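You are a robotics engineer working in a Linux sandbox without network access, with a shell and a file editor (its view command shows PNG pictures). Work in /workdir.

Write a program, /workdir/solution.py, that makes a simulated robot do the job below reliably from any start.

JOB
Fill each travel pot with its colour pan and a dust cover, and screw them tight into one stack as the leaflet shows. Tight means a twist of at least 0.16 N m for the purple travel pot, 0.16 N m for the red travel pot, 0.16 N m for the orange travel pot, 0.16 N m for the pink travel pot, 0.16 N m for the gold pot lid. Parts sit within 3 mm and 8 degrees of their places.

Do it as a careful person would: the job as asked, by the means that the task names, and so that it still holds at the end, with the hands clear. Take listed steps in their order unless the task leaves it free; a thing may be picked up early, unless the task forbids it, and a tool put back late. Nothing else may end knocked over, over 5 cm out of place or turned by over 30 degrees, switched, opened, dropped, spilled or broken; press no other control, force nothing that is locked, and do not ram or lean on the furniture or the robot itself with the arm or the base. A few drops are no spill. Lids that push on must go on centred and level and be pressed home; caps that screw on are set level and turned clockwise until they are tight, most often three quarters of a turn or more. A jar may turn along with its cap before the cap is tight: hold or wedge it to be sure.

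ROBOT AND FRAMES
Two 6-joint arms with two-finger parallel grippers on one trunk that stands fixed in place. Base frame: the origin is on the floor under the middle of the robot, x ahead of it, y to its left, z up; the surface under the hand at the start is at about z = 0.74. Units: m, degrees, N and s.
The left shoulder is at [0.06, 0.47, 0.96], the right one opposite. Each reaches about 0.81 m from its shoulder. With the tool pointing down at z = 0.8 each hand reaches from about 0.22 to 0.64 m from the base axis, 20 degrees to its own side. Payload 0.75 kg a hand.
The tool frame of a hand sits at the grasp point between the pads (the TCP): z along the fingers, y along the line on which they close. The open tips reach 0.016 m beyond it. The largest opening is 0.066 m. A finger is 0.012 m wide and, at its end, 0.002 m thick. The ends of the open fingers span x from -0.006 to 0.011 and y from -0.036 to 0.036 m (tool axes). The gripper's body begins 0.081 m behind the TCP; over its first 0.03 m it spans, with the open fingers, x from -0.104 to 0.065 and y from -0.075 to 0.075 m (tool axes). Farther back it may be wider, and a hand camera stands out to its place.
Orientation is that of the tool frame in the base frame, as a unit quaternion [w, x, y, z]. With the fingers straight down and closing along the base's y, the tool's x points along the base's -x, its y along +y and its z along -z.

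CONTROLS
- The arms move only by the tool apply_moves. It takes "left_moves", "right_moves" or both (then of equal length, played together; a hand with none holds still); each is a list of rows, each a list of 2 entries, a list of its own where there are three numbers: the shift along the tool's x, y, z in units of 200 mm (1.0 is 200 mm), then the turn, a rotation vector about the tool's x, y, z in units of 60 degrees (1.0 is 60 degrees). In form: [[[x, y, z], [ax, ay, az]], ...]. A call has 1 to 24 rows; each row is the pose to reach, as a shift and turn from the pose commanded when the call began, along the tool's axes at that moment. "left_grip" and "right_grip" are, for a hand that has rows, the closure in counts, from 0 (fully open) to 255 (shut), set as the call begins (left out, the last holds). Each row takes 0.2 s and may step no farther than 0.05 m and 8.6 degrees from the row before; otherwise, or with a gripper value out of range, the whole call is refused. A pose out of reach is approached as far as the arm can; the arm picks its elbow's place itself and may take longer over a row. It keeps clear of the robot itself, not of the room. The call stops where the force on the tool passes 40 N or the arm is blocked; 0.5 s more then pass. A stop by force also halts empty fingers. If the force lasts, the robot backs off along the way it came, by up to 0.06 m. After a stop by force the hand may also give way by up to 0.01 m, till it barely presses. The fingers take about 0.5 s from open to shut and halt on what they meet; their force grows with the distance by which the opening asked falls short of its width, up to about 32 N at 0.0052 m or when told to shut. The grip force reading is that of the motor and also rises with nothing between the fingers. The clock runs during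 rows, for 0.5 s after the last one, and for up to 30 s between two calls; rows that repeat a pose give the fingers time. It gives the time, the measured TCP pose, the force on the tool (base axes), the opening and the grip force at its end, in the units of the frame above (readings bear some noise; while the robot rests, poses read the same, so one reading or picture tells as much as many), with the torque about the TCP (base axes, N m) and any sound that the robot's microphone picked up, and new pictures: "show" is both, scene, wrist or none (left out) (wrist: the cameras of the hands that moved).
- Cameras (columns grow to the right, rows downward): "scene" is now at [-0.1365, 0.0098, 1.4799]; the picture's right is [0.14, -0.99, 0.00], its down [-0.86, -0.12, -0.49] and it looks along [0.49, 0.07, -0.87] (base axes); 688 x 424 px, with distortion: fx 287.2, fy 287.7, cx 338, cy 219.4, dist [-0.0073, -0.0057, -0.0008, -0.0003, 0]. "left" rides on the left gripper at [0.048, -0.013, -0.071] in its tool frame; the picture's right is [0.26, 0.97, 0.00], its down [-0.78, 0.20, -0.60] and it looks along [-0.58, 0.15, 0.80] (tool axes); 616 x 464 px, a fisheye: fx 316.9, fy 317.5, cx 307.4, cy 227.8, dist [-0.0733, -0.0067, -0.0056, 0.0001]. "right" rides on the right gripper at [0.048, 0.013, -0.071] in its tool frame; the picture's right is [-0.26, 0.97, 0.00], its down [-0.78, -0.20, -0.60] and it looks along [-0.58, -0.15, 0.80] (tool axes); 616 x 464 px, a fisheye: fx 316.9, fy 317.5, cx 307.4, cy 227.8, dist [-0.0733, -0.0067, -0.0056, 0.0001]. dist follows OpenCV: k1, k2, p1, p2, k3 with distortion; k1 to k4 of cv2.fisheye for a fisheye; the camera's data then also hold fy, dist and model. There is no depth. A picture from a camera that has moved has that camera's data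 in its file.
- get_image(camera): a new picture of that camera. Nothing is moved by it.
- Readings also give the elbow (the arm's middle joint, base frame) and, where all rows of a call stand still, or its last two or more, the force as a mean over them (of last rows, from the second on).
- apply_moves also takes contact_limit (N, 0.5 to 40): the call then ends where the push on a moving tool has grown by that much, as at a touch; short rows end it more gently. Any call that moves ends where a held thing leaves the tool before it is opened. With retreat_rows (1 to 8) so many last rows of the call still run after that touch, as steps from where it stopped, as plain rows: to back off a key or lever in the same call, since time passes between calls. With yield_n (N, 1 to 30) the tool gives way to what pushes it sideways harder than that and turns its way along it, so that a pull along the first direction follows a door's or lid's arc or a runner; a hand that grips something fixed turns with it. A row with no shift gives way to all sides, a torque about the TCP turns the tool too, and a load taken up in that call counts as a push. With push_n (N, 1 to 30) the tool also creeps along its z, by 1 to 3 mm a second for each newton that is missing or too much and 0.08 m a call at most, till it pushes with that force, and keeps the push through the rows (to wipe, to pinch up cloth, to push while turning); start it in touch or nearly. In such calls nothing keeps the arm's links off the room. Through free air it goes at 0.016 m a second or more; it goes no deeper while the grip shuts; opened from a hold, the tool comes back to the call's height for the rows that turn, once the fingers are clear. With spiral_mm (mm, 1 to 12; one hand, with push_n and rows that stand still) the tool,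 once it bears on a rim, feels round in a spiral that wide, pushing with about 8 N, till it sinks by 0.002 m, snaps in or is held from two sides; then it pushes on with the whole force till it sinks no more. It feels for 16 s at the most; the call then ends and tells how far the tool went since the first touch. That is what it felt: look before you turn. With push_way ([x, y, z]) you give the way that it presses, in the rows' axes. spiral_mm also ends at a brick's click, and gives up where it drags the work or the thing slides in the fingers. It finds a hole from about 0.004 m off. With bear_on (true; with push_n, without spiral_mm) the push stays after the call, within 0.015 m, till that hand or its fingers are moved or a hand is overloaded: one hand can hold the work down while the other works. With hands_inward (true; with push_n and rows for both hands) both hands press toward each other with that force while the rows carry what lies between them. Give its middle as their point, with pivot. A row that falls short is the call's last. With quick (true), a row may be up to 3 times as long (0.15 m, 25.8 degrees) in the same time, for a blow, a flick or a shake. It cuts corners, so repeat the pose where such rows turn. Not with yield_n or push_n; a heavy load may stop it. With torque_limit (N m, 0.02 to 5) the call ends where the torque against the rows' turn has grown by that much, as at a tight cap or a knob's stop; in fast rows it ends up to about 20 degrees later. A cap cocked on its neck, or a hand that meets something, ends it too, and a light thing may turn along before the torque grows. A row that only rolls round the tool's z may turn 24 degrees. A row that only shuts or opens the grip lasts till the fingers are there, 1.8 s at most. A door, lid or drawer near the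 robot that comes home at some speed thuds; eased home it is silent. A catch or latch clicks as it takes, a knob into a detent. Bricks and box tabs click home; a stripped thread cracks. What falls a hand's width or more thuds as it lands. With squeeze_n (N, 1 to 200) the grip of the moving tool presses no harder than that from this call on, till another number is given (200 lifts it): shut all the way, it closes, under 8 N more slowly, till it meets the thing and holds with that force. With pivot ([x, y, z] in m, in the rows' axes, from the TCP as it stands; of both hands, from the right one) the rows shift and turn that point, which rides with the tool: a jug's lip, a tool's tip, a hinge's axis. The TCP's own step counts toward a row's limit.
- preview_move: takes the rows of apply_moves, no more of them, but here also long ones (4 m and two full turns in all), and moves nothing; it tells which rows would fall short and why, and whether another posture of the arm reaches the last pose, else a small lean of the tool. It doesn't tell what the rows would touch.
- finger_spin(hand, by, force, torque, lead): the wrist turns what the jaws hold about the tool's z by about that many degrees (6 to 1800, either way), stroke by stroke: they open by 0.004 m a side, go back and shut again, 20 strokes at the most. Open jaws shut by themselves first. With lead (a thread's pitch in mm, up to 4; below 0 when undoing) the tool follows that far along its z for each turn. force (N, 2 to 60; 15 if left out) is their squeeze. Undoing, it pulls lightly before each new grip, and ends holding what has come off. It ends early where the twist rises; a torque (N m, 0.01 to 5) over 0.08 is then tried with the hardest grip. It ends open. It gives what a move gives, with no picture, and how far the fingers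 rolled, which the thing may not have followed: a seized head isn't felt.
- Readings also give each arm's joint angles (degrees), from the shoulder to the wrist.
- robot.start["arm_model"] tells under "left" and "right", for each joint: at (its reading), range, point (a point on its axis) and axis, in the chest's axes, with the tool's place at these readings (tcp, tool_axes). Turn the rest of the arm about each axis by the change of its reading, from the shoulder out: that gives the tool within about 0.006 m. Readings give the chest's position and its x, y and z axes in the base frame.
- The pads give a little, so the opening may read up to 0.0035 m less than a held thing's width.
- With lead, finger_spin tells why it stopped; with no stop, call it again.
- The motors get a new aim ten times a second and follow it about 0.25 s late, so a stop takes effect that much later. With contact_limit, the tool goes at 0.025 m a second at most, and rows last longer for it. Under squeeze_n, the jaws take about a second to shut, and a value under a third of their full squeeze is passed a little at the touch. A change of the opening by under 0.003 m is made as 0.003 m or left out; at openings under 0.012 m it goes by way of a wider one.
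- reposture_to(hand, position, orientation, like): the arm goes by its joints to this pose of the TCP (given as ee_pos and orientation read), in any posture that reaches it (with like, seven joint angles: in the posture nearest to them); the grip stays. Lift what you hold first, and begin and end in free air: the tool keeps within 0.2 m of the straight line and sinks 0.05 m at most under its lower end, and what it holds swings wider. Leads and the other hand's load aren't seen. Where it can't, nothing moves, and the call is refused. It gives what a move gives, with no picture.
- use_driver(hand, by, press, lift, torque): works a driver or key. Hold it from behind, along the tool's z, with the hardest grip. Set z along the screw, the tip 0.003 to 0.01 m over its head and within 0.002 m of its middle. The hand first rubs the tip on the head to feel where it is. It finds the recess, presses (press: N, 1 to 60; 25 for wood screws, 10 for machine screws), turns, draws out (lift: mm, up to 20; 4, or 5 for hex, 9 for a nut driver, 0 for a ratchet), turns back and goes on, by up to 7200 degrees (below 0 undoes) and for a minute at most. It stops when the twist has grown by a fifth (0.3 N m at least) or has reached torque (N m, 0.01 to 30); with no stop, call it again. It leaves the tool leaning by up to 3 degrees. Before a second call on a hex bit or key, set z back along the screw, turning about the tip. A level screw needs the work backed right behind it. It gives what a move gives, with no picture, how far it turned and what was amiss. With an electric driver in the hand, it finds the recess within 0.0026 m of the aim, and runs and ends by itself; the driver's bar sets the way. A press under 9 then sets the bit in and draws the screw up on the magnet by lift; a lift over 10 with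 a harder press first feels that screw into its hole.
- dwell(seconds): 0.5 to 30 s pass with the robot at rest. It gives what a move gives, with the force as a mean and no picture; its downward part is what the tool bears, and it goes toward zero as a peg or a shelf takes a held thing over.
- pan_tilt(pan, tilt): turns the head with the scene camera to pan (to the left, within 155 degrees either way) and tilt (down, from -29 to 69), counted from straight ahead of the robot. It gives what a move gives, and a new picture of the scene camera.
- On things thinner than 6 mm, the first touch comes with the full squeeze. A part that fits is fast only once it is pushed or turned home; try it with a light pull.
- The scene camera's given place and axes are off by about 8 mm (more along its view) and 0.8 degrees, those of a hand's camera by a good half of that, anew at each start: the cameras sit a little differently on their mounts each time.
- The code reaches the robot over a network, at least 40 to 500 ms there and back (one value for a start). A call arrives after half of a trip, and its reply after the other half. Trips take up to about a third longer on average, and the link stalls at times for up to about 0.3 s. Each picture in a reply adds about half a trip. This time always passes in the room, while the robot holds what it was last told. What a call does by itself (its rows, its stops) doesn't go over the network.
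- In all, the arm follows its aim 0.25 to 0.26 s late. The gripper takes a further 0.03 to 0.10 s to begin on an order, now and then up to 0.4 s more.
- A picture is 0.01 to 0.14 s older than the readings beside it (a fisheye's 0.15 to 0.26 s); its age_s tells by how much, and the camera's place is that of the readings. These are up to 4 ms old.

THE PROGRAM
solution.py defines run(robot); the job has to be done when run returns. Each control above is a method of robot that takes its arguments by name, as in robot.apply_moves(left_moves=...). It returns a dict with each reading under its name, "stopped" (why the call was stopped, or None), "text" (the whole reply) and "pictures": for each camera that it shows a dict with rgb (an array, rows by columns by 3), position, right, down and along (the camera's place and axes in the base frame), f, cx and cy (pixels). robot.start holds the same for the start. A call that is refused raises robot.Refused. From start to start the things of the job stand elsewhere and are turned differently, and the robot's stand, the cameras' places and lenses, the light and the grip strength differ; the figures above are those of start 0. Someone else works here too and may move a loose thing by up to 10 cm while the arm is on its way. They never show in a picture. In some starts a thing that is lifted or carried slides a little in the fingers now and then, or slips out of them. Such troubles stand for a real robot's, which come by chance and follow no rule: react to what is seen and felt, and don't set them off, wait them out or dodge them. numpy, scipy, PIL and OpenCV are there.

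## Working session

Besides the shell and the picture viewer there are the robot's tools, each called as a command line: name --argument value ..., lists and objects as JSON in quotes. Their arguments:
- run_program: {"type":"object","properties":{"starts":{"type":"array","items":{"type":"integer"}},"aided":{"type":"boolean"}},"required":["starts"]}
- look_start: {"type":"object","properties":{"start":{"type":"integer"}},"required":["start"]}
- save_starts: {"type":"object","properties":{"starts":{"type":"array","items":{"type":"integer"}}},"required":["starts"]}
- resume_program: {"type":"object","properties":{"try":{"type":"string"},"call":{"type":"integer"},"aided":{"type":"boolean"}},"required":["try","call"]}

Start 0 reads:
clock: 0.0
left_ee_pos: [0.3693, 0.1931, 0.9883]
left_orientation: [-0.006, 0.001, 1.0, 0.004]
left_wrist_force: [0.3, 0.4, -1.6]
left_moment: [0.01, 0.02, -0.03]
left_gripper_width: 0.066
left_finger_force: 0.0
left_joint angles: [41.8, 12.5, 0.0, 87.5, 0.1, 80.9, 41.6]
left_elbow: [0.152, 0.388, 1.24]
right_ee_pos: [0.3142, -0.1608, 1.0385]
right_orientation: [-0.004, -0.002, 1.0, -0.006]
right_wrist_force: [0.2, -0.1, -0.2]
right_moment: [0.0, 0.04, 0.0]
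right_gripper_width: 0.066
right_finger_force: 0.0
right_joint angles: [50.6, 8.5, 0.0, 83.3, 0.0, 89.0, 50.3]
right_elbow: [0.1261, -0.3902, 1.2478]
chest position: [0.0001, -0.0001, 0.96]
chest axes: [[1.0, 0.0004, 0.0], [-0.0004, 1.0, 0.0], [0.0, 0.0, 1.0]]
head pan, tilt: [8.0, 60.5]
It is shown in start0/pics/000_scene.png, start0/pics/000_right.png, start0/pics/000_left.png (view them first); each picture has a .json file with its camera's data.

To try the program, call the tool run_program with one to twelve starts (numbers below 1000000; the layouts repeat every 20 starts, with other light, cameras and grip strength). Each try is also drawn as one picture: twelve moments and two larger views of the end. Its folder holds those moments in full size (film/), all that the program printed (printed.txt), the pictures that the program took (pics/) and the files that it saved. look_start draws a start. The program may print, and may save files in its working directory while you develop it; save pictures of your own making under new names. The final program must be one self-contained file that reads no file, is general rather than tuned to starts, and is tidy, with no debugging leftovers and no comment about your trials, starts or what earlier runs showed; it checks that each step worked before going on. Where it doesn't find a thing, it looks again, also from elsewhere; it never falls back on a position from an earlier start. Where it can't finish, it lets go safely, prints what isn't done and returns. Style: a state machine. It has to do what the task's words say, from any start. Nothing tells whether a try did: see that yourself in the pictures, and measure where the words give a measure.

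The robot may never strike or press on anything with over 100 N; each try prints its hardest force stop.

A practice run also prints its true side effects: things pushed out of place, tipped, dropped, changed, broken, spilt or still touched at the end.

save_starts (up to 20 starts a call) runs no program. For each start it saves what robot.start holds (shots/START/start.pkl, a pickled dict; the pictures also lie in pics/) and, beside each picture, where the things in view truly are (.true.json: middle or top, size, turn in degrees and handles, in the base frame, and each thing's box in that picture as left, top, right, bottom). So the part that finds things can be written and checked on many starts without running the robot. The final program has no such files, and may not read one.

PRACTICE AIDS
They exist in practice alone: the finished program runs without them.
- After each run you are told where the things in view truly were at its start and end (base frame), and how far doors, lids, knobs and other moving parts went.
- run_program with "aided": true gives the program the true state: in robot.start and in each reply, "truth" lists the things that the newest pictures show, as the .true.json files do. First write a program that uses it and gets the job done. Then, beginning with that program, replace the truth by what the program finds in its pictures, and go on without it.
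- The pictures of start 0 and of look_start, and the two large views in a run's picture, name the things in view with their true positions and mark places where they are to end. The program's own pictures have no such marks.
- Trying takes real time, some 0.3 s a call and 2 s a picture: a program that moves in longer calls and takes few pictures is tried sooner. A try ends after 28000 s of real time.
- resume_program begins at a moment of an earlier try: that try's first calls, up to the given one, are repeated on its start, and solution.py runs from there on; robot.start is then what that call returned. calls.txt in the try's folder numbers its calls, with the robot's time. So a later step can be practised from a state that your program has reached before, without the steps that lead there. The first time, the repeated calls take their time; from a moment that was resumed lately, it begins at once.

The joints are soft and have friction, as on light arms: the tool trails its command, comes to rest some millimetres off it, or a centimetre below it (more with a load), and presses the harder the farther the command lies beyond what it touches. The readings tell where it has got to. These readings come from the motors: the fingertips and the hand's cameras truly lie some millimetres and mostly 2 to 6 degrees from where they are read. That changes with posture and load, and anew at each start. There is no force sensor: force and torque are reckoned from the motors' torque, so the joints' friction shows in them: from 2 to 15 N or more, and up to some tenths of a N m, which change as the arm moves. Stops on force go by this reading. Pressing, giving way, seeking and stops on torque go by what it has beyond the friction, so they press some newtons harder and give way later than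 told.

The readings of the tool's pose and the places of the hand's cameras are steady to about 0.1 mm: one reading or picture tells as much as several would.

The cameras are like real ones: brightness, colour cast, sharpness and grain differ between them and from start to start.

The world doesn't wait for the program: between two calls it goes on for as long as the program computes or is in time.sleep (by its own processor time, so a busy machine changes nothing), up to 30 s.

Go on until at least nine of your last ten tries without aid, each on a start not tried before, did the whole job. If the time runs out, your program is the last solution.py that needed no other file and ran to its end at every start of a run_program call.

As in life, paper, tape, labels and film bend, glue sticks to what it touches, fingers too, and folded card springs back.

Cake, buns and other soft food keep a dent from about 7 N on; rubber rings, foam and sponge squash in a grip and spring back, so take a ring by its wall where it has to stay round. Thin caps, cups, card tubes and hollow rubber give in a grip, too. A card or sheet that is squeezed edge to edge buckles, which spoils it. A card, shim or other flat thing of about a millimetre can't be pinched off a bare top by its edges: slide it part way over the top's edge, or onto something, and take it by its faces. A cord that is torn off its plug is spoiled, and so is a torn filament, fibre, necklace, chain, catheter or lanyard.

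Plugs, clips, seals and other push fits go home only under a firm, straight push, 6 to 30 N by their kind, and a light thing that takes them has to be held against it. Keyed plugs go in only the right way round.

```bash
cd /workdir; ls -laR . | head -50; nproc; free -g; python3 -c "import cv2, scipy, numpy; print(cv2.__version__, scipy.__version__, numpy.__version__)"; cat start0/pics/*.json
```

```text
.:
total 16
drwxr-xr-x  4 agent agent 4096 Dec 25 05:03 .
drwxr-xr-x 22 root  root  4096 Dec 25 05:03 ..
drwxr-xr-x  2 agent agent 4096 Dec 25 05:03 pics
drwxr-xr-x  3 agent agent 4096 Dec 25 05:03 start0

./pics:
total 8
drwxr-xr-x 2 agent agent 4096 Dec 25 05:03 .
drwxr-xr-x 4 agent agent 4096 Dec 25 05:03 ..

./start0:
total 12
drwxr-xr-x 3 agent agent 4096 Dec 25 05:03 .
drwxr-xr-x 4 agent agent 4096 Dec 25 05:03 ..
drwxr-xr-x 2 agent agent 4096 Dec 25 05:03 pics

./start0/pics:
total 1276
drwxr-xr-x 2 agent agent   4096 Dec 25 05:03 .
drwxr-xr-x 3 agent agent   4096 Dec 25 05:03 ..
-rw-r--r-- 1 agent agent    275 Jan  1  1970 000_left.json
-rw-r--r-- 1 agent agent 364291 Jan  1  1970 000_left.png
-rw-r--r-- 1 agent agent    277 Jan  1  1970 000_right.json
-rw-r--r-- 1 agent agent 409460 Jan  1  1970 000_right.png
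-rw-r--r-- 1 agent agent    279 Jan  1  1970 000_scene.json
-rw-r--r-- 1 agent agent 509103 Jan  1  1970 000_scene.png
2
               total        used        free      shared  buff/cache   available
Mem:               3           0           3           0           0           3
Swap:              0           0           0
4.12.0 1.16.1 2.3.5
{"position": [0.323, 0.1797, 1.0594], "right": [-0.2539, 0.9672, 0.0123], "down": [0.7842, 0.1984, 0.5879], "along": [0.5662, 0.1589, -0.8088], "f": 316.9, "cx": 307.4, "cy": 227.8, "fy": 317.5, "dist": [-0.0733, -0.0067, -0.0056, 0.0001], "model": "fisheye", "age_s": 0.172}{"position": [0.2669, -0.1476, 1.1095], "right": [0.2521, 0.9675, -0.0146], "down": [0.7826, -0.195, 0.5912], "along": [0.5692, -0.1604, -0.8063], "f": 316.9, "cx": 307.4, "cy": 227.8, "fy": 317.5, "dist": [-0.0733, -0.0067, -0.0056, 0.0001], "model": "fisheye", "age_s": 0.21}{"position": [-0.1365, 0.0098, 1.4799], "right": [0.1388, -0.9903, 0.0], "down": [-0.8622, -0.1208, -0.492], "along": [0.4873, 0.0683, -0.8706], "f": 287.2, "cx": 338.0, "cy": 219.4, "fy": 287.7, "dist": [-0.0073, -0.0057, -0.0008, -0.0003, 0], "model": "radial", "age_s": 0.112}
```

View /workdir/start0/pics/000_scene.png

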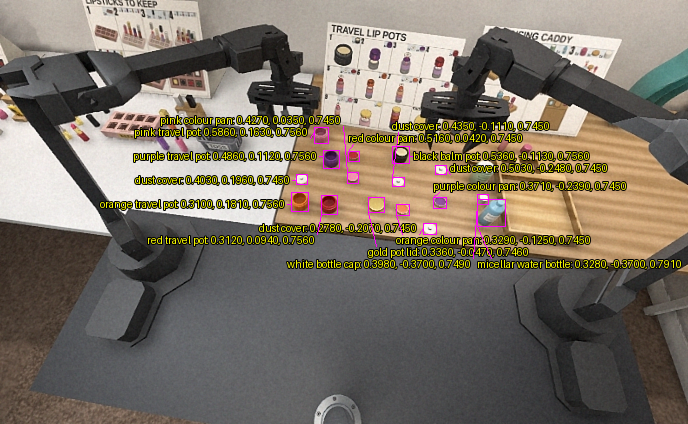

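View /workdir/start0/pics/000_right.png

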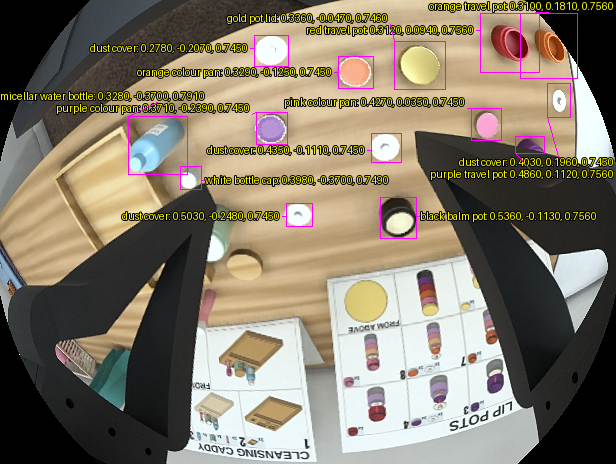

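View /workdir/start0/pics/000_left.png

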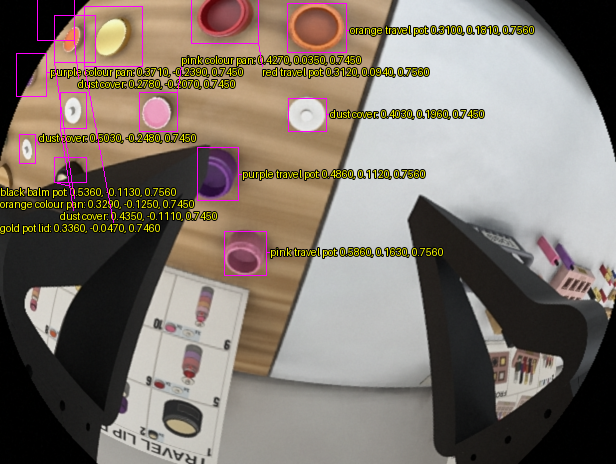

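save_starts --starts '[0,1,2,3,4,5,6,7,8,9,10,11,12,13,14,15,16,17,18,19]'

```text
shots/0: start.pkl, pics/000_scene.true.json, pics/000_right.true.json, pics/000_left.true.json
shots/1: start.pkl, pics/000_scene.true.json, pics/000_right.true.json, pics/000_left.true.json
shots/2: start.pkl, pics/000_scene.true.json, pics/000_right.true.json, pics/000_left.true.json
shots/3: start.pkl, pics/000_scene.true.json, pics/000_right.true.json, pics/000_left.true.json
shots/4: start.pkl, pics/000_scene.true.json, pics/000_right.true.json, pics/000_left.true.json
shots/5: start.pkl, pics/000_scene.true.json, pics/000_right.true.json, pics/000_left.true.json
shots/6: start.pkl, pics/000_scene.true.json, pics/000_right.true.json, pics/000_left.true.json
shots/7: start.pkl, pics/000_scene.true.json, pics/000_right.true.json, pics/000_left.true.json
shots/8: start.pkl, pics/000_scene.true.json, pics/000_right.true.json, pics/000_left.true.json
shots/9: start.pkl, pics/000_scene.true.json, pics/000_right.true.json, pics/000_left.true.json
shots/10: start.pkl, pics/000_scene.true.json, pics/000_right.true.json, pics/000_left.true.json
shots/11: start.pkl, pics/000_scene.true.json, pics/000_right.true.json, pics/000_left.true.json
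shots/12: start.pkl, pics/000_scene.true.json, pics/000_right.true.json, pics/000_left.true.json
shots/13: start.pkl, pics/000_scene.true.json, pics/000_right.true.json, pics/000_left.true.json
shots/14: start.pkl, pics/000_scene.true.json, pics/000_right.true.json, pics/000_left.true.json
shots/15: start.pkl, pics/000_scene.true.json, pics/000_right.true.json, pics/000_left.true.json
shots/16: start.pkl, pics/000_scene.true.json, pics/000_right.true.json, pics/000_left.true.json
shots/17: start.pkl, pics/000_scene.true.json, pics/000_right.true.json, pics/000_left.true.json
shots/18: start.pkl, pics/000_scene.true.json, pics/000_right.true.json, pics/000_left.true.json
shots/19: start.pkl, pics/000_scene.true.json, pics/000_right.true.json, pics/000_left.true.json
```

look_start --start 1

```text
clock: 0.0
left_ee_pos: [0.3479, 0.0585, 1.037]
left_orientation: [-0.004, 0.002, 1.0, 0.008]
left_wrist_force: [0.6, -0.2, 0.3]
left_moment: [-0.01, 0.0, -0.02]
left_gripper_width: 0.066
left_finger_force: 0.0
left_joint angles: [55.1, 32.4, 0.0, 47.0, 0.0, 101.7, 54.8]
left_elbow: [0.1809, 0.2972, 1.181]
right_ee_pos: [0.3696, -0.2579, 1.0565]
right_orientation: [-0.005, 0.0, 1.0, -0.005]
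right_wrist_force: [0.7, 0.1, -0.8]
right_moment: [0.01, -0.05, 0.0]
right_gripper_width: 0.066
right_finger_force: 0.1
right_joint angles: [34.5, 3.6, 0.0, 86.3, -0.1, 91.0, 34.4]
right_elbow: [0.1249, -0.4259, 1.2562]
chest position: [0.0001, -0.0, 0.9599]
chest axes: [[1.0, 0.0, 0.0], [0.0, 1.0, 0.0], [0.0, 0.0, 1.0]]
head pan, tilt: [-30.2, 51.1]
pictures: runs/002_start1/pics/000_scene.png, runs/002_start1/pics/000_right.png, runs/002_start1/pics/000_left.png
```

```bash
cd /workdir; cat shots/0/pics/000_scene.true.json; echo; python3 -c "
import pickle,pprint
s=pickle.load(open('shots/0/start.pkl','rb'))
for k,v in s.items():
    if k=='pictures':
        for c,p in v.items(): print(c,{a:(b if a!='rgb' else b.shape) for a,b in p.items()})
    else:
        print(k, end=': '); pprint.pprint(v,width=200)
"
```

```text
{"time_s": 0.0, "things": [{"name": "black balm pot", "centre": [0.536, -0.113, 0.756], "size": [0.05, 0.05, 0.032], "yaw": 122.0, "tilt": 0, "foot_top_z": [0.74, 0.771], "box": [392, 146, 409, 163]}, {"name": "purple colour pan", "centre": [0.371, -0.239, 0.745], "size": [0.036, 0.036, 0.011], "yaw": 27.0, "tilt": 0, "foot_top_z": [0.74, 0.751], "box": [433, 197, 446, 208]}, {"name": "dust cover", "centre": [0.278, -0.207, 0.745], "size": [0.037, 0.037, 0.01], "yaw": 70.0, "tilt": 0, "foot_top_z": [0.74, 0.75], "box": [423, 223, 436, 234]}, {"name": "red colour pan", "centre": [0.516, 0.042, 0.745], "size": [0.036, 0.036, 0.011], "yaw": 69.0, "tilt": 0, "foot_top_z": [0.74, 0.751], "box": [348, 151, 359, 161]}, {"name": "dust cover", "centre": [0.503, -0.248, 0.745], "size": [0.037, 0.037, 0.01], "yaw": -5.0, "tilt": 0, "foot_top_z": [0.74, 0.75], "box": [435, 165, 446, 174]}, {"name": "orange colour pan", "centre": [0.329, -0.125, 0.745], "size": [0.036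, 0.036, 0.011], "yaw": -118.0, "tilt": 0, "foot_top_z": [0.74, 0.751], "box": [396, 204, 409, 215]}, {"name": "dust cover", "centre": [0.435, -0.111, 0.745], "size": [0.037, 0.037, 0.01], "yaw": -30.0, "tilt": 0, "foot_top_z": [0.74, 0.75], "box": [392, 177, 404, 186]}, {"name": "pink colour pan", "centre": [0.427, 0.035, 0.745], "size": [0.036, 0.036, 0.011], "yaw": -9.0, "tilt": 0, "foot_top_z": [0.74, 0.751], "box": [347, 172, 358, 183]}, {"name": "dust cover", "centre": [0.403, 0.196, 0.745], "size": [0.037, 0.037, 0.01], "yaw": 149.0, "tilt": 0, "foot_top_z": [0.74, 0.75], "box": [296, 174, 307, 184]}, {"name": "purple travel pot", "centre": [0.486, 0.112, 0.756], "size": [0.05, 0.05, 0.032], "yaw": -14.0, "tilt": 0, "foot_top_z": [0.74, 0.771], "box": [323, 150, 339, 168]}, {"name": "red travel pot", "centre": [0.312, 0.094, 0.756], "size": [0.05, 0.05, 0.032], "yaw": -107.0, "tilt": 0, "foot_top_z": [0.74, 0.771], "box": [321, 195, 337, 214]}, {"name": "orange travel pot", "centre": [0.31, 0.181, 0.756], "size": [0.05, 0.05, 0.032], "yaw": -164.0, "tilt": 0, "foot_top_z": [0.74, 0.771], "box": [291, 192, 308, 211]}, {"name": "pink travel pot", "centre": [0.586, 0.163, 0.756], "size": [0.05, 0.05, 0.032], "yaw": -74.0, "tilt": 0, "foot_top_z": [0.74, 0.771], "box": [314, 127, 328, 143]}, {"name": "gold pot lid", "centre": [0.336, -0.047, 0.746], "size": [0.05, 0.05, 0.013], "yaw": -76.0, "tilt": 0, "foot_top_z": [0.74, 0.753], "box": [368, 197, 384, 212]}, {"name": "micellar water bottle", "centre": [0.328, -0.37, 0.791], "size": [0.042, 0.042, 0.102], "yaw": -90.0, "tilt": 0, "foot_top_z": [0.74, 0.842], "box": [477, 199, 505, 226]}, {"name": "white bottle cap", "centre": [0.398, -0.37, 0.749], "size": [0.025, 0.025, 0.018], "yaw": -90.0, "tilt": 0, "foot_top_z":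 [0.74, 0.758], "box": [477, 194, 488, 204]}]}
stopped: None
text: ('clock: 0.0\n'
 'left_ee_pos: [0.3693, 0.1931, 0.9883]\n'
 'left_orientation: [-0.006, 0.001, 1.0, 0.004]\n'
 'left_wrist_force: [0.3, 0.4, -1.6]\n'
 'left_moment: [0.01, 0.02, -0.03]\n'
 'left_gripper_width: 0.066\n'
 'left_finger_force: 0.0\n'
 'left_joint angles: [41.8, 12.5, 0.0, 87.5, 0.1, 80.9, 41.6]\n'
 'left_elbow: [0.152, 0.388, 1.24]\n'
 'right_ee_pos: [0.3142, -0.1608, 1.0385]\n'
 'right_orientation: [-0.004, -0.002, 1.0, -0.006]\n'
 'right_wrist_force: [0.2, -0.1, -0.2]\n'
 'right_moment: [0.0, 0.04, 0.0]\n'
 'right_gripper_width: 0.066\n'
 'right_finger_force: 0.0\n'
 'right_joint angles: [50.6, 8.5, 0.0, 83.3, 0.0, 89.0, 50.3]\n'
 'right_elbow: [0.1261, -0.3902, 1.2478]\n'
 'chest position: [0.0001, -0.0001, 0.96]\n'
 'chest axes: [[1.0, 0.0004, 0.0], [-0.0004, 1.0, 0.0], [0.0, 0.0, 1.0]]\n'
 'head pan, tilt: [8.0, 60.5]')
clock: 0.0
left_ee_pos: [0.3693, 0.1931, 0.9883]
left_orientation: [-0.006, 0.001, 1.0, 0.004]
left_wrist_force: [0.3, 0.4, -1.6]
left_moment: [0.01, 0.02, -0.03]
left_gripper_width: 0.066
left_finger_force: 0.0
left_joint angles: [41.8, 12.5, 0.0, 87.5, 0.1, 80.9, 41.6]
left_elbow: [0.152, 0.388, 1.24]
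right_ee_pos: [0.3142, -0.1608, 1.0385]
right_orientation: [-0.004, -0.002, 1.0, -0.006]
right_wrist_force: [0.2, -0.1, -0.2]
right_moment: [0.0, 0.04, 0.0]
right_gripper_width: 0.066
right_finger_force: 0.0
right_joint angles: [50.6, 8.5, 0.0, 83.3, 0.0, 89.0, 50.3]
right_elbow: [0.1261, -0.3902, 1.2478]
chest position: [0.0001, -0.0001, 0.96]
chest axes: [[1.0, 0.0004, 0.0], [-0.0004, 1.0, 0.0], [0.0, 0.0, 1.0]]
head pan, tilt: [8.0, 60.5]
scene {'position': array([-0.1365,  0.0098,  1.4799]), 'right': array([ 0.1388, -0.9903,  0.    ]), 'down': array([-0.8622, -0.1208, -0.492 ]), 'along': array([ 0.4873,  0.0683, -0.8706]), 'f': 287.2, 'cx': 338.0, 'cy': 219.4, 'fy': 287.7, 'dist': array([-0.0073, -0.0057, -0.0008, -0.0003,  0.    ]), 'model': 'radial', 'age_s': 0.112, 'rgb': (424, 688, 3)}
right {'position': array([ 0.2669, -0.1476,  1.1095]), 'right': array([ 0.2521,  0.9675, -0.0146]), 'down': array([ 0.7826, -0.195 ,  0.5912]), 'along': array([ 0.5692, -0.1604, -0.8063]), 'f': 316.9, 'cx': 307.4, 'cy': 227.8, 'fy': 317.5, 'dist': array([-0.0733, -0.0067, -0.0056,  0.0001]), 'model': 'fisheye', 'age_s': 0.21, 'rgb': (464, 616, 3)}
left {'position': array([0.323 , 0.1797, 1.0594]), 'right': array([-0.2539,  0.9672,  0.0123]), 'down': array([0.7842, 0.1984, 0.5879]), 'along': array([ 0.5662,  0.1589, -0.8088]), 'f': 316.9, 'cx': 307.4, 'cy': 227.8, 'fy': 317.5, 'dist': array([-0.0733, -0.0067, -0.0056,  0.0001]), 'model': 'fisheye', 'age_s': 0.172, 'rgb': (464, 616, 3)}
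arm_model: {'left': {'at': [41.8, 12.53, 0.0, 87.49, 0.13, 80.92, 41.59],
          'axis': [[0.0, 0.0, -1.0], [0.6665, 0.7455, 0.0], [0.0, 0.0, 0.0], [0.6665, 0.7455, 0.0], [-0.7341, 0.6564, 0.1739], [0.6663, 0.7457, -0.0022], [0.0136, -0.0092, 0.9999]],
          'point': [[0.06, 0.47, -0.048], [0.06, 0.47, 0.0], [0.06, 0.47, 0.0], [0.1518, 0.3879, 0.2799], [0.2987, 0.2566, 0.2452], [0.3721, 0.191, 0.2278], [0.3707, 0.1919, 0.123]],
          'range': [[-175.0, 175.0], [-104.0, 70.0], [0.0, 0.0], [2.0, 178.0], [-175.0, 175.0], [-105.0, 126.0], [-175.0, 175.0]],
          'slides': [False, False, False, False, False, False, False],
          'tcp': [0.3694, 0.1928, 0.0281],
          'tool_axes': [[-0.9999, 0.0024, 0.0128], [0.0025, 1.0, 0.0092], [-0.0128, 0.0092, -0.9999]]},
 'right': {'at': [50.59, 8.54, 0.0, 83.33, -0.01, 89.03, 50.33],
           'axis': [[0.0, 0.0, 1.0], [-0.7726, 0.6349, 0.0], [0.0, 0.0, 0.0], [-0.7726, 0.6349, 0.0], [0.6346, 0.7722, -0.0326], [-0.7726, 0.6349, -0.0002], [-0.0098, -0.0123, -0.9999]],
           'point': [[0.06, -0.47, -0.0481], [0.06, -0.47, 0.0], [0.06, -0.47, 0.0], [0.1257, -0.3901, 0.2878], [0.2526, -0.2356, 0.2813], [0.316, -0.1584, 0.278], [0.315, -0.1597, 0.1733]],
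           'range': [[-175.0, 175.0], [-104.0, 70.0], [0.0, 0.0], [2.0, 178.0], [-175.0, 175.0], [-105.0, 126.0], [-175.0, 175.0]],
           'slides': [False, False, False, False, False, False, False],
           'tcp': [0.3142, -0.1609, 0.0783],
           'tool_axes': [[-1.0, -0.0037, 0.0091], [-0.0038, 0.9999, -0.0122], [-0.009, -0.0123, -0.9999]]}}
```

View /workdir/runs/002_start1/pics/000_scene.png

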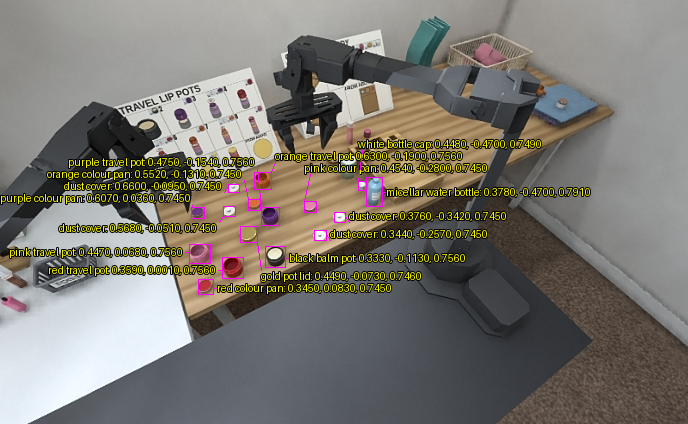

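```bash
cd /workdir; mkdir -p dev view; cat > dev/overview.py <<'E'
import json,pickle,numpy as np,cv2,glob
for s in range(20):
    th={}
    for c in ['scene','left','right']:
        for t in json.load(open(f'shots/{s}/pics/000_{c}.true.json'))['things']:
            th[(t['name'],tuple(t['centre']))]=t
    st=pickle.load(open(f'shots/{s}/start.pkl','rb'))
    print(s,len(th),st['head pan, tilt'],st['left_ee_pos'],st['right_ee_pos'], st['pictures']['scene']['position'])
    print('   ',' '.join(f"{''.join(w[:3] for w in k[0].split())}({k[1][0]:.2f},{k[1][1]:.2f})" for k in sorted(th)))
    print('   ', set((t['name'].split()[-1],tuple(t['size']),tuple(t['foot_top_z'])) for t in th.values() if 'bottle' not in t['name']))
ims=[pickle.load(open(f'shots/{s}/start.pkl','rb'))['pictures']['scene']['rgb'][:,:,::-1] for s in range(20)]
for k in range(0,20,6):
    g=ims[k:k+6]
    while len(g)<6: g.append(g[0]*0)
    cv2.imwrite(f'view/ov{k}.png',np.vstack([np.hstack(g[i:i+2]) for i in range(0,6,2)]))
E
python3 dev/overview.py
```

```text
0 16 [8.0, 60.5] [0.3693, 0.1931, 0.9883] [0.3142, -0.1608, 1.0385] [-0.1365  0.0098  1.4799]
    blabalpot(0.54,-0.11) duscov(0.28,-0.21) duscov(0.40,0.20) duscov(0.43,-0.11) duscov(0.50,-0.25) golpotlid(0.34,-0.05) micwatbot(0.33,-0.37) oracolpan(0.33,-0.12) oratrapot(0.31,0.18) pincolpan(0.43,0.04) pintrapot(0.59,0.16) purcolpan(0.37,-0.24) purtrapot(0.49,0.11) redcolpan(0.52,0.04) redtrapot(0.31,0.09) whibotcap(0.40,-0.37)
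    {('lid', (0.05, 0.05, 0.013), (0.74, 0.753)), ('cover', (0.037, 0.037, 0.01), (0.74, 0.75)), ('pan', (0.036, 0.036, 0.011), (0.74, 0.751)), ('pot', (0.05, 0.05, 0.032), (0.74, 0.771))}
1 16 [-30.2, 51.1] [0.3479, 0.0585, 1.037] [0.3696, -0.2579, 1.0565] [-0.1357 -0.0415  1.4925]
    blabalpot(0.33,-0.11) duscov(0.34,-0.26) duscov(0.38,-0.34) duscov(0.57,-0.05) duscov(0.66,-0.10) golpotlid(0.45,-0.07) micwatbot(0.38,-0.47) oracolpan(0.55,-0.13) oratrapot(0.63,-0.19) pincolpan(0.45,-0.28) pintrapot(0.45,0.07) purcolpan(0.61,0.04) purtrapot(0.47,-0.15) redcolpan(0.34,0.08) redtrapot(0.36,0.00) whibotcap(0.45,-0.47)
    {('lid', (0.05, 0.05, 0.013), (0.74, 0.753)), ('cover', (0.037, 0.037, 0.01), (0.74, 0.75)), ('pan', (0.036, 0.036, 0.011), (0.74, 0.751)), ('pot', (0.05, 0.05, 0.032), (0.74, 0.771))}
2 16 [11.2, 45.3] [0.277, 0.0814, 1.0688] [0.3347, -0.2498, 1.0175] [-0.1202  0.0171  1.5012]
    blabalpot(0.53,-0.21) duscov(0.36,-0.26) duscov(0.42,0.06) duscov(0.49,-0.01) duscov(0.57,-0.03) golpotlid(0.46,0.13) micwatbot(0.33,-0.32) oracolpan(0.36,-0.19) oratrapot(0.57,0.17) pincolpan(0.48,-0.08) pintrapot(0.37,0.21) purcolpan(0.48,0.06) purtrapot(0.35,-0.09) redcolpan(0.30,0.08) redtrapot(0.47,0.22) whibotcap(0.40,-0.32)
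    {('lid', (0.05, 0.05, 0.013), (0.74, 0.753)), ('cover', (0.037, 0.037, 0.01), (0.74, 0.75)), ('pan', (0.036, 0.036, 0.011), (0.74, 0.751)), ('pot', (0.05, 0.05, 0.032), (0.74, 0.771))}
3 16 [-4.0, 49.4] [0.344, 0.0759, 1.0246] [0.3428, -0.2381, 1.0243] [-0.1229 -0.0059  1.4949]
    blabalpot(0.49,-0.10) duscov(0.39,-0.40) duscov(0.40,0.02) duscov(0.48,-0.29) duscov(0.58,-0.34) golpotlid(0.55,0.06) micwatbot(0.38,-0.47) oracolpan(0.51,-0.20) oratrapot(0.38,0.09) pincolpan(0.32,-0.17) pintrapot(0.34,-0.02) purcolpan(0.61,-0.16) purtrapot(0.40,-0.13) redcolpan(0.51,-0.35) redtrapot(0.59,-0.02) whibotcap(0.45,-0.47)
    {('lid', (0.05, 0.05, 0.013), (0.74, 0.753)), ('cover', (0.037, 0.037, 0.01), (0.74, 0.75)), ('pan', (0.036, 0.036, 0.011), (0.74, 0.751)), ('pot', (0.05, 0.05, 0.032), (0.74, 0.771))}
4 16 [-18.2, 45.3] [0.2706, 0.1019, 1.0708] [0.3238, -0.1391, 1.0179] [-0.1229 -0.0276  1.5012]
    blabalpot(0.49,-0.16) duscov(0.37,-0.07) duscov(0.38,-0.17) duscov(0.47,-0.06) duscov(0.56,-0.13) golpotlid(0.50,0.18) micwatbot(0.33,-0.37) oracolpan(0.40,0.17) oratrapot(0.58,0.01) pincolpan(0.30,-0.15) pintrapot(0.58,0.13) purcolpan(0.36,-0.28) purtrapot(0.32,0.19) redcolpan(0.34,0.08) redtrapot(0.47,0.09) whibotcap(0.40,-0.37)
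    {('lid', (0.05, 0.05, 0.013), (0.74, 0.753)), ('cover', (0.037, 0.037, 0.01), (0.74, 0.75)), ('pan', (0.036, 0.036, 0.011), (0.74, 0.751)), ('pot', (0.05, 0.05, 0.032), (0.74, 0.771))}
5 16 [3.9, 48.9] [0.3421, 0.084, 1.0291] [0.3631, -0.2071, 1.0193] [-0.1223  0.0058  1.4957]
    blabalpot(0.51,-0.07) duscov(0.34,-0.10) duscov(0.36,-0.00) duscov(0.50,-0.29) duscov(0.63,-0.14) golpotlid(0.43,0.06) micwatbot(0.38,-0.47) oracolpan(0.33,-0.35) oratrapot(0.41,-0.17) pincolpan(0.49,-0.21) pintrapot(0.57,0.02) purcolpan(0.61,-0.29) purtrapot(0.33,0.06) redcolpan(0.41,-0.25) redtrapot(0.53,0.10) whibotcap(0.45,-0.47)
    {('lid', (0.05, 0.05, 0.013), (0.74, 0.753)), ('cover', (0.037, 0.037, 0.01), (0.74, 0.75)), ('pan', (0.036, 0.036, 0.011), (0.74, 0.751)), ('pot', (0.05, 0.05, 0.032), (0.74, 0.771))}
6 16 [11.2, 53.2] [0.3946, 0.3193, 1.0721] [0.2861, -0.0335, 1.0467] [-0.1283  0.0156  1.4896]
    blabalpot(0.35,0.03) duscov(0.28,0.12) duscov(0.33,-0.14) duscov(0.41,-0.15) duscov(0.47,0.09) golpotlid(0.52,-0.01) micwatbot(0.33,-0.32) oracolpan(0.59,0.07) oratrapot(0.31,0.20) pincolpan(0.48,-0.17) pintrapot(0.30,0.29) purcolpan(0.42,-0.06) purtrapot(0.40,0.14) redcolpan(0.36,-0.06) redtrapot(0.50,0.17) tosbas(0.51,0.54)
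    {('basket', (0.13, 0.083, 0.056), (0.74, 0.796)), ('cover', (0.037, 0.037, 0.01), (0.74, 0.75)), ('pan', (0.036, 0.036, 0.011), (0.74, 0.751)), ('pot', (0.05, 0.05, 0.032), (0.74, 0.771)), ('lid', (0.05, 0.05, 0.013), (0.74, 0.753))}
7 16 [9.3, 56.6] [0.3444, 0.0743, 1.0107] [0.4279, -0.3407, 0.996] [-0.1318  0.0123  1.4849]
    blabalpot(0.56,-0.20) cotpadjar(0.48,-0.41) duscov(0.31,-0.30) duscov(0.37,0.04) duscov(0.43,-0.08) duscov(0.47,-0.17) golpotlid(0.45,0.02) micwatbot(0.33,-0.42) oracolpan(0.40,-0.20) oratrapot(0.58,0.06) pincolpan(0.57,-0.08) pintrapot(0.29,0.09) purcolpan(0.32,-0.06) purtrapot(0.42,0.12) redcolpan(0.30,-0.14) redtrapot(0.54,0.13)
    {('jar', (0.056, 0.056, 0.066), (0.74, 0.806)), ('cover', (0.037, 0.037, 0.01), (0.74, 0.75)), ('pan', (0.036, 0.036, 0.011), (0.74, 0.751)), ('pot', (0.05, 0.05, 0.032), (0.74, 0.771)), ('lid', (0.05, 0.05, 0.013), (0.74, 0.753))}
8 16 [-26.7, 47.9] [0.3517, 0.0189, 0.9872] [0.4184, -0.3676, 1.0021] [-0.1303 -0.0386  1.4972]
    blabalpot(0.41,-0.05) cotpadjar(0.48,-0.36) duscov(0.38,-0.28) duscov(0.41,0.04) duscov(0.45,-0.26) duscov(0.55,-0.15) golpotlid(0.30,0.08) micwatbot(0.33,-0.37) oracolpan(0.31,-0.04) oratrapot(0.45,0.15) pincolpan(0.49,-0.07) pintrapot(0.57,-0.04) purcolpan(0.42,-0.15) purtrapot(0.28,-0.12) redcolpan(0.29,-0.24) redtrapot(0.58,0.11)
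    {('jar', (0.056, 0.056, 0.066), (0.74, 0.806)), ('cover', (0.037, 0.037, 0.01), (0.74, 0.75)), ('pan', (0.036, 0.036, 0.011), (0.74, 0.751)), ('pot', (0.05, 0.05, 0.032), (0.74, 0.771)), ('lid', (0.05, 0.05, 0.013), (0.74, 0.753))}
9 16 [-2.7, 61.9] [0.3667, 0.1994, 1.0284] [0.3817, -0.1653, 0.9573] [-0.1376 -0.0032  1.4781]
    blabalpot(0.50,0.07) duscov(0.42,-0.03) duscov(0.59,-0.04) duscov(0.64,-0.14) duscov(0.64,0.07) golpotlid(0.38,-0.11) micwatbot(0.43,-0.42) oracolpan(0.66,-0.28) oratrapot(0.47,-0.12) pincolpan(0.53,-0.28) pintrapot(0.40,0.07) purcolpan(0.73,-0.32) purtrapot(0.53,0.18) redcolpan(0.40,-0.20) redtrapot(0.56,-0.11) whibotcap(0.50,-0.42)
    {('lid', (0.05, 0.05, 0.013), (0.74, 0.753)), ('cover', (0.037, 0.037, 0.01), (0.74, 0.75)), ('pan', (0.036, 0.036, 0.011), (0.74, 0.751)), ('pot', (0.05, 0.05, 0.032), (0.74, 0.771))}
10 16 [-15.2, 46.2] [0.3763, 0.1796, 0.9937] [0.3419, -0.0846, 1.0059] [-0.1225 -0.023   1.4998]
    blabalpot(0.46,0.01) duscov(0.31,-0.05) duscov(0.32,-0.26) duscov(0.41,-0.07) duscov(0.52,-0.32) golpotlid(0.31,-0.16) micwatbot(0.33,-0.42) oracolpan(0.55,-0.14) oratrapot(0.40,-0.18) pincolpan(0.50,-0.20) pintrapot(0.63,0.17) purcolpan(0.56,0.03) purtrapot(0.34,0.12) redcolpan(0.54,-0.06) redtrapot(0.47,0.18) tosbas(0.51,0.43)
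    {('basket', (0.13, 0.083, 0.056), (0.74, 0.796)), ('cover', (0.037, 0.037, 0.01), (0.74, 0.75)), ('pan', (0.036, 0.036, 0.011), (0.74, 0.751)), ('pot', (0.05, 0.05, 0.032), (0.74, 0.771)), ('lid', (0.05, 0.05, 0.013), (0.74, 0.753))}
11 16 [-8.9, 43.2] [0.3372, 0.1043, 1.0269] [0.3684, -0.1945, 1.0183] [-0.1177 -0.014   1.5044]
    blabalpot(0.61,-0.08) duscov(0.45,-0.21) duscov(0.56,-0.27) duscov(0.59,-0.19) duscov(0.59,0.04) golpotlid(0.47,0.13) micwatbot(0.38,-0.42) oracolpan(0.33,-0.08) oratrapot(0.48,-0.03) pincolpan(0.35,-0.27) pintrapot(0.37,0.14) purcolpan(0.45,-0.15) purtrapot(0.48,-0.30) redcolpan(0.49,0.05) redtrapot(0.39,0.03) whibotcap(0.45,-0.42)
    {('lid', (0.05, 0.05, 0.013), (0.74, 0.753)), ('cover', (0.037, 0.037, 0.01), (0.74, 0.75)), ('pan', (0.036, 0.036, 0.011), (0.74, 0.751)), ('pot', (0.05, 0.05, 0.032), (0.74, 0.771))}
12 16 [-6.8, 48.2] [0.3108, 0.1682, 1.0809] [0.3192, -0.1512, 1.0138] [-0.122  -0.0101  1.4967]
    blabalpot(0.39,-0.16) duscov(0.35,0.18) duscov(0.38,-0.07) duscov(0.52,-0.11) duscov(0.59,-0.10) golpotlid(0.42,0.34) micwatbot(0.33,-0.27) oracolpan(0.29,-0.08) oratrapot(0.42,0.23) pincolpan(0.31,0.09) pintrapot(0.30,0.27) purcolpan(0.53,-0.01) purtrapot(0.56,0.23) redcolpan(0.39,0.08) redtrapot(0.47,0.08) whibotcap(0.40,-0.27)
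    {('lid', (0.05, 0.05, 0.013), (0.74, 0.753)), ('cover', (0.037, 0.037, 0.01), (0.74, 0.75)), ('pan', (0.036, 0.036, 0.011), (0.74, 0.751)), ('pot', (0.05, 0.05, 0.032), (0.74, 0.771))}
13 16 [-5.4, 59.5] [0.338, 0.0993, 0.9834] [0.2592, -0.1271, 1.0718] [-0.1347 -0.0068  1.4811]
    blabalpot(0.55,-0.21) duscov(0.30,-0.26) duscov(0.38,-0.21) duscov(0.39,0.06) duscov(0.45,-0.17) golpotlid(0.59,-0.10) micwatbot(0.33,-0.47) oracolpan(0.57,-0.31) oratrapot(0.59,0.00) pincolpan(0.59,0.10) pintrapot(0.41,-0.02) purcolpan(0.29,-0.19) purtrapot(0.33,0.14) redcolpan(0.29,-0.10) redtrapot(0.48,0.09) tosbas(0.51,0.39)
    {('basket', (0.13, 0.083, 0.056), (0.74, 0.796)), ('cover', (0.037, 0.037, 0.01), (0.74, 0.75)), ('pan', (0.036, 0.036, 0.011), (0.74, 0.751)), ('pot', (0.05, 0.05, 0.032), (0.74, 0.771)), ('lid', (0.05, 0.05, 0.013), (0.74, 0.753))}
14 16 [2.8, 45.7] [0.3423, 0.0842, 1.0404] [0.365, -0.2012, 0.9797] [-0.1191  0.0042  1.5005]
    blabalpot(0.51,-0.05) duscov(0.35,-0.26) duscov(0.39,0.03) duscov(0.49,0.02) duscov(0.62,-0.11) golpotlid(0.60,0.01) micwatbot(0.38,-0.42) oracolpan(0.47,-0.26) oratrapot(0.51,0.13) pincolpan(0.41,-0.06) pintrapot(0.38,0.11) purcolpan(0.45,-0.12) purtrapot(0.54,-0.17) redcolpan(0.59,-0.28) redtrapot(0.61,0.09) whibotcap(0.45,-0.42)
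    {('lid', (0.05, 0.05, 0.013), (0.74, 0.753)), ('cover', (0.037, 0.037, 0.01), (0.74, 0.75)), ('pan', (0.036, 0.036, 0.011), (0.74, 0.751)), ('pot', (0.05, 0.05, 0.032), (0.74, 0.771))}
15 16 [-8.8, 48.1] [0.3135, 0.1626, 1.0382] [0.3318, -0.1182, 0.9816] [-0.1223 -0.0132  1.4969]
    blabalpot(0.50,-0.09) duscov(0.31,-0.19) duscov(0.41,0.08) duscov(0.46,-0.19) duscov(0.55,-0.21) golpotlid(0.29,-0.03) micwatbot(0.33,-0.42) oracolpan(0.41,-0.31) oratrapot(0.48,0.14) pincolpan(0.31,-0.30) pintrapot(0.48,0.03) purcolpan(0.59,-0.07) purtrapot(0.34,0.06) redcolpan(0.41,-0.05) redtrapot(0.30,0.15) whibotcap(0.40,-0.42)
    {('lid', (0.05, 0.05, 0.013), (0.74, 0.753)), ('cover', (0.037, 0.037, 0.01), (0.74, 0.75)), ('pan', (0.036, 0.036, 0.011), (0.74, 0.751)), ('pot', (0.05, 0.05, 0.032), (0.74, 0.771))}
16 16 [20.3, 61.6] [0.4198, 0.3266, 0.987] [0.3493, -0.0373, 0.956] [-0.1415  0.0242  1.4785]
    blabalpot(0.41,0.24) duscov(0.33,-0.06) duscov(0.35,-0.15) duscov(0.49,-0.14) duscov(0.50,0.11) golpotlid(0.41,-0.04) micwatbot(0.33,-0.32) oracolpan(0.57,0.05) oratrapot(0.57,-0.03) pincolpan(0.49,-0.07) pintrapot(0.39,0.08) purcolpan(0.60,-0.15) purtrapot(0.56,0.18) redcolpan(0.39,0.15) redtrapot(0.33,0.24) tosbas(0.51,0.54)
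    {('basket', (0.13, 0.083, 0.056), (0.74, 0.796)), ('cover', (0.037, 0.037, 0.01), (0.74, 0.75)), ('pan', (0.036, 0.036, 0.011), (0.74, 0.751)), ('pot', (0.05, 0.05, 0.032), (0.74, 0.771)), ('lid', (0.05, 0.05, 0.013), (0.74, 0.753))}
17 16 [-2.5, 52.9] [0.3501, 0.0374, 0.9801] [0.3384, -0.3395, 1.0854] [-0.1266 -0.0035  1.4899]
    blabalpot(0.56,-0.18) duscov(0.40,-0.35) duscov(0.43,-0.23) duscov(0.44,0.05) duscov(0.55,-0.27) golpotlid(0.58,0.07) micwatbot(0.38,-0.47) oracolpan(0.34,-0.12) oratrapot(0.46,0.14) pincolpan(0.48,-0.16) pintrapot(0.41,-0.11) purcolpan(0.51,-0.34) purtrapot(0.51,-0.03) redcolpan(0.33,-0.22) redtrapot(0.36,0.10) whibotcap(0.45,-0.47)
    {('lid', (0.05, 0.05, 0.013), (0.74, 0.753)), ('cover', (0.037, 0.037, 0.01), (0.74, 0.75)), ('pan', (0.036, 0.036, 0.011), (0.74, 0.751)), ('pot', (0.05, 0.05, 0.032), (0.74, 0.771))}
18 16 [5.1, 53.7] [0.3914, 0.2493, 1.0478] [0.3488, -0.0528, 1.0233] [-0.1277  0.0071  1.4888]
    blabalpot(0.48,0.02) duscov(0.37,-0.08) duscov(0.46,0.11) duscov(0.56,-0.04) duscov(0.61,0.21) golpotlid(0.31,0.30) micwatbot(0.33,-0.17) oracolpan(0.29,0.13) oratrapot(0.42,0.20) pincolpan(0.33,0.23) pintrapot(0.53,0.20) purcolpan(0.37,0.06) purtrapot(0.43,0.29) redcolpan(0.60,0.09) redtrapot(0.59,0.38) whibotcap(0.40,-0.17)
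    {('lid', (0.05, 0.05, 0.013), (0.74, 0.753)), ('cover', (0.037, 0.037, 0.01), (0.74, 0.75)), ('pan', (0.036, 0.036, 0.011), (0.74, 0.751)), ('pot', (0.05, 0.05, 0.032), (0.74, 0.771))}
19 16 [-9.8, 54.6] [0.2808, 0.0672, 1.0504] [0.2602, -0.1259, 1.0709] [-0.1296 -0.0135  1.4875]
    blabalpot(0.39,-0.02) duscov(0.41,-0.23) duscov(0.49,-0.28) duscov(0.56,-0.12) duscov(0.64,-0.06) golpotlid(0.41,0.06) micwatbot(0.38,-0.37) oracolpan(0.49,-0.15) oratrapot(0.63,0.12) pincolpan(0.51,0.03) pintrapot(0.54,0.15) purcolpan(0.32,0.06) purtrapot(0.59,0.04) redcolpan(0.40,-0.12) redtrapot(0.35,0.16) whibotcap(0.45,-0.37)
    {('lid', (0.05, 0.05, 0.013), (0.74, 0.753)), ('cover', (0.037, 0.037, 0.01), (0.74, 0.75)), ('pan', (0.036, 0.036, 0.011), (0.74, 0.751)), ('pot', (0.05, 0.05, 0.032), (0.74, 0.771))}
```

View /workdir/view/ov0.png

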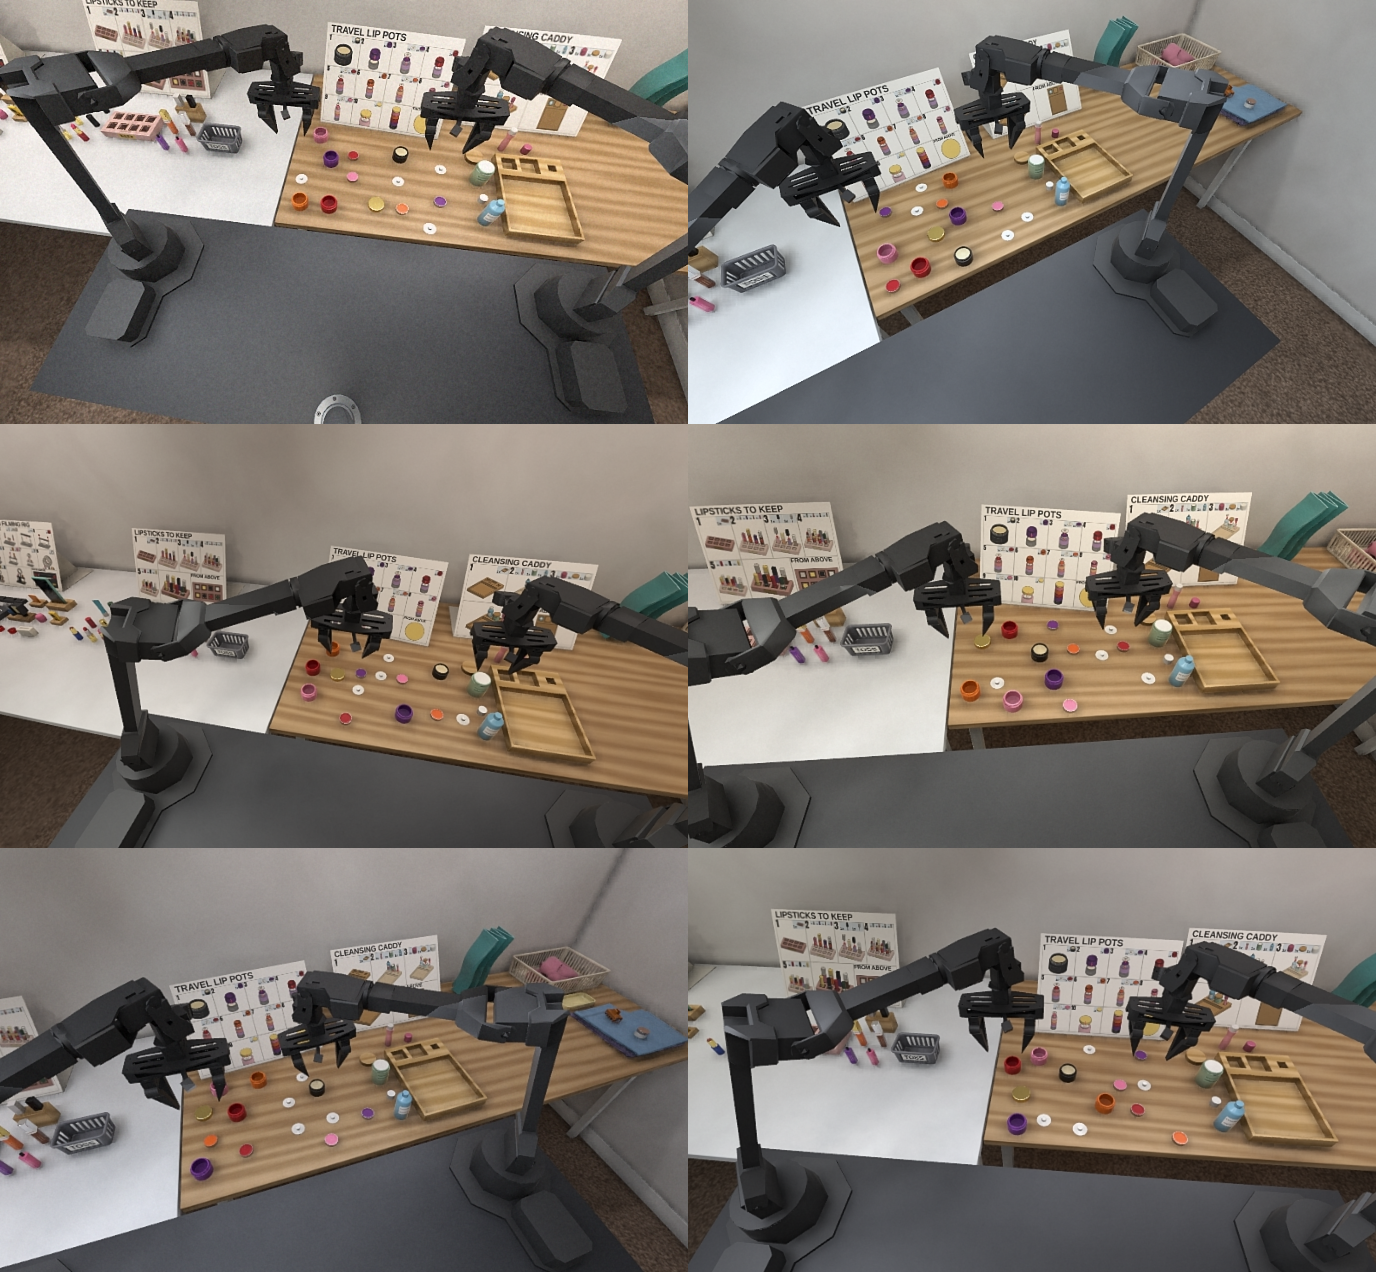

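```bash
cd /workdir; cat > dev/base.py <<'E'
import numpy as np, cv2, pickle, time
from scipy.spatial.transform import Rotation as Rot

def q2R(q): return Rot.from_quat([q[1],q[2],q[3],q[0]]).as_matrix()
def R2q(R):
    q=Rot.from_matrix(R).as_quat(); return [q[3],q[0],q[1],q[2]]
def rv(v): return Rot.from_rotvec(np.asarray(v,float)).as_matrix()
def logR(R): return Rot.from_matrix(R).as_rotvec()
DOWN=np.diag([-1.,1.,-1.])
def Rz(d): return rv([0,0,np.radians(d)])
def Ry(d): return rv([0,np.radians(d),0])
def Rx(d): return rv([np.radians(d),0,0])
np.set_printoptions(precision=4,suppress=True,linewidth=200)

class B:
    def __init__(s,robot):
        s.r=robot; s.last=robot.start; s.log=[]
        s.cmd={h:s.pose(h) for h in ('left','right')}
    def pose(s,h): return np.array(s.last[h+'_ee_pos']),q2R(s.last[h+'_orientation'])
    def rec(s,r,tag=''):
        s.last=r; s.log.append((tag,r,{h:s.cmd[h] for h in s.cmd})); return r
    def go(s,h,p,R,step=0.03,ang=7,hold=0,**kw):
        while True:
            p0,R0=s.cmd[h]
            d=R0.T@(np.asarray(p)-p0); w=logR(R0.T@R)
            n=max(1,int(np.ceil(max(np.linalg.norm(d)/step,np.degrees(np.linalg.norm(w))/ang))))
            m=min(n,24-hold)
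            rows=[[list(d*(i+1)/n/0.2),list(np.degrees(w)*(i+1)/n/60)] for i in range(m)]
            if m==n: rows+=[rows[-1]]*hold
            k=dict(kw)
            if m<n: k.pop('show',None)
            r=s.r.apply_moves(**{h+'_moves':rows},**k)
            s.cmd[h]=(p0+R0@d*m/n,R0@rv(w*m/n))
            s.rec(r,'go')
            if r['stopped']:
                print('STOP',r['stopped']); s.cmd[h]=s.pose(h); return r
            if m==n: return r
    def save(s,name='log.pkl'):
        pickle.dump(s.log,open(name,'wb'))
E
cat > dev/e1.py <<'E'
def run(robot):
    b=B(robot)
    print(robot.start.get('truth'))
    print([a for a in dir(robot) if not a.startswith('_')])
    r=b.go('left',[0.3,0.35,1.0],DOWN)
    print(r['text'])
    # camera upside down when tool points down with x back; look at leaflet
    for p,pitch in [([0.52,-0.08,0.93],-25),([0.60,-0.02,0.92],-25),([0.60,-0.14,0.92],-25),([0.60,-0.02,0.85],-25),([0.60,-0.14,0.85],-25)]:
        r=b.go('right',p,Ry(pitch)@DOWN,hold=2,show='wrist')
        print(r['text'])
    r=b.go('right',[0.45,-0.1,0.95],DOWN)
    r=b.go('right',[0.3,-0.35,1.0],DOWN)
    r=robot.pan_tilt(pan=0,tilt=45); b.rec(r)
    print(r['text'])
    b.save()
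E
cat dev/base.py dev/e1.py > solution.py
```

```text
(no output)
```

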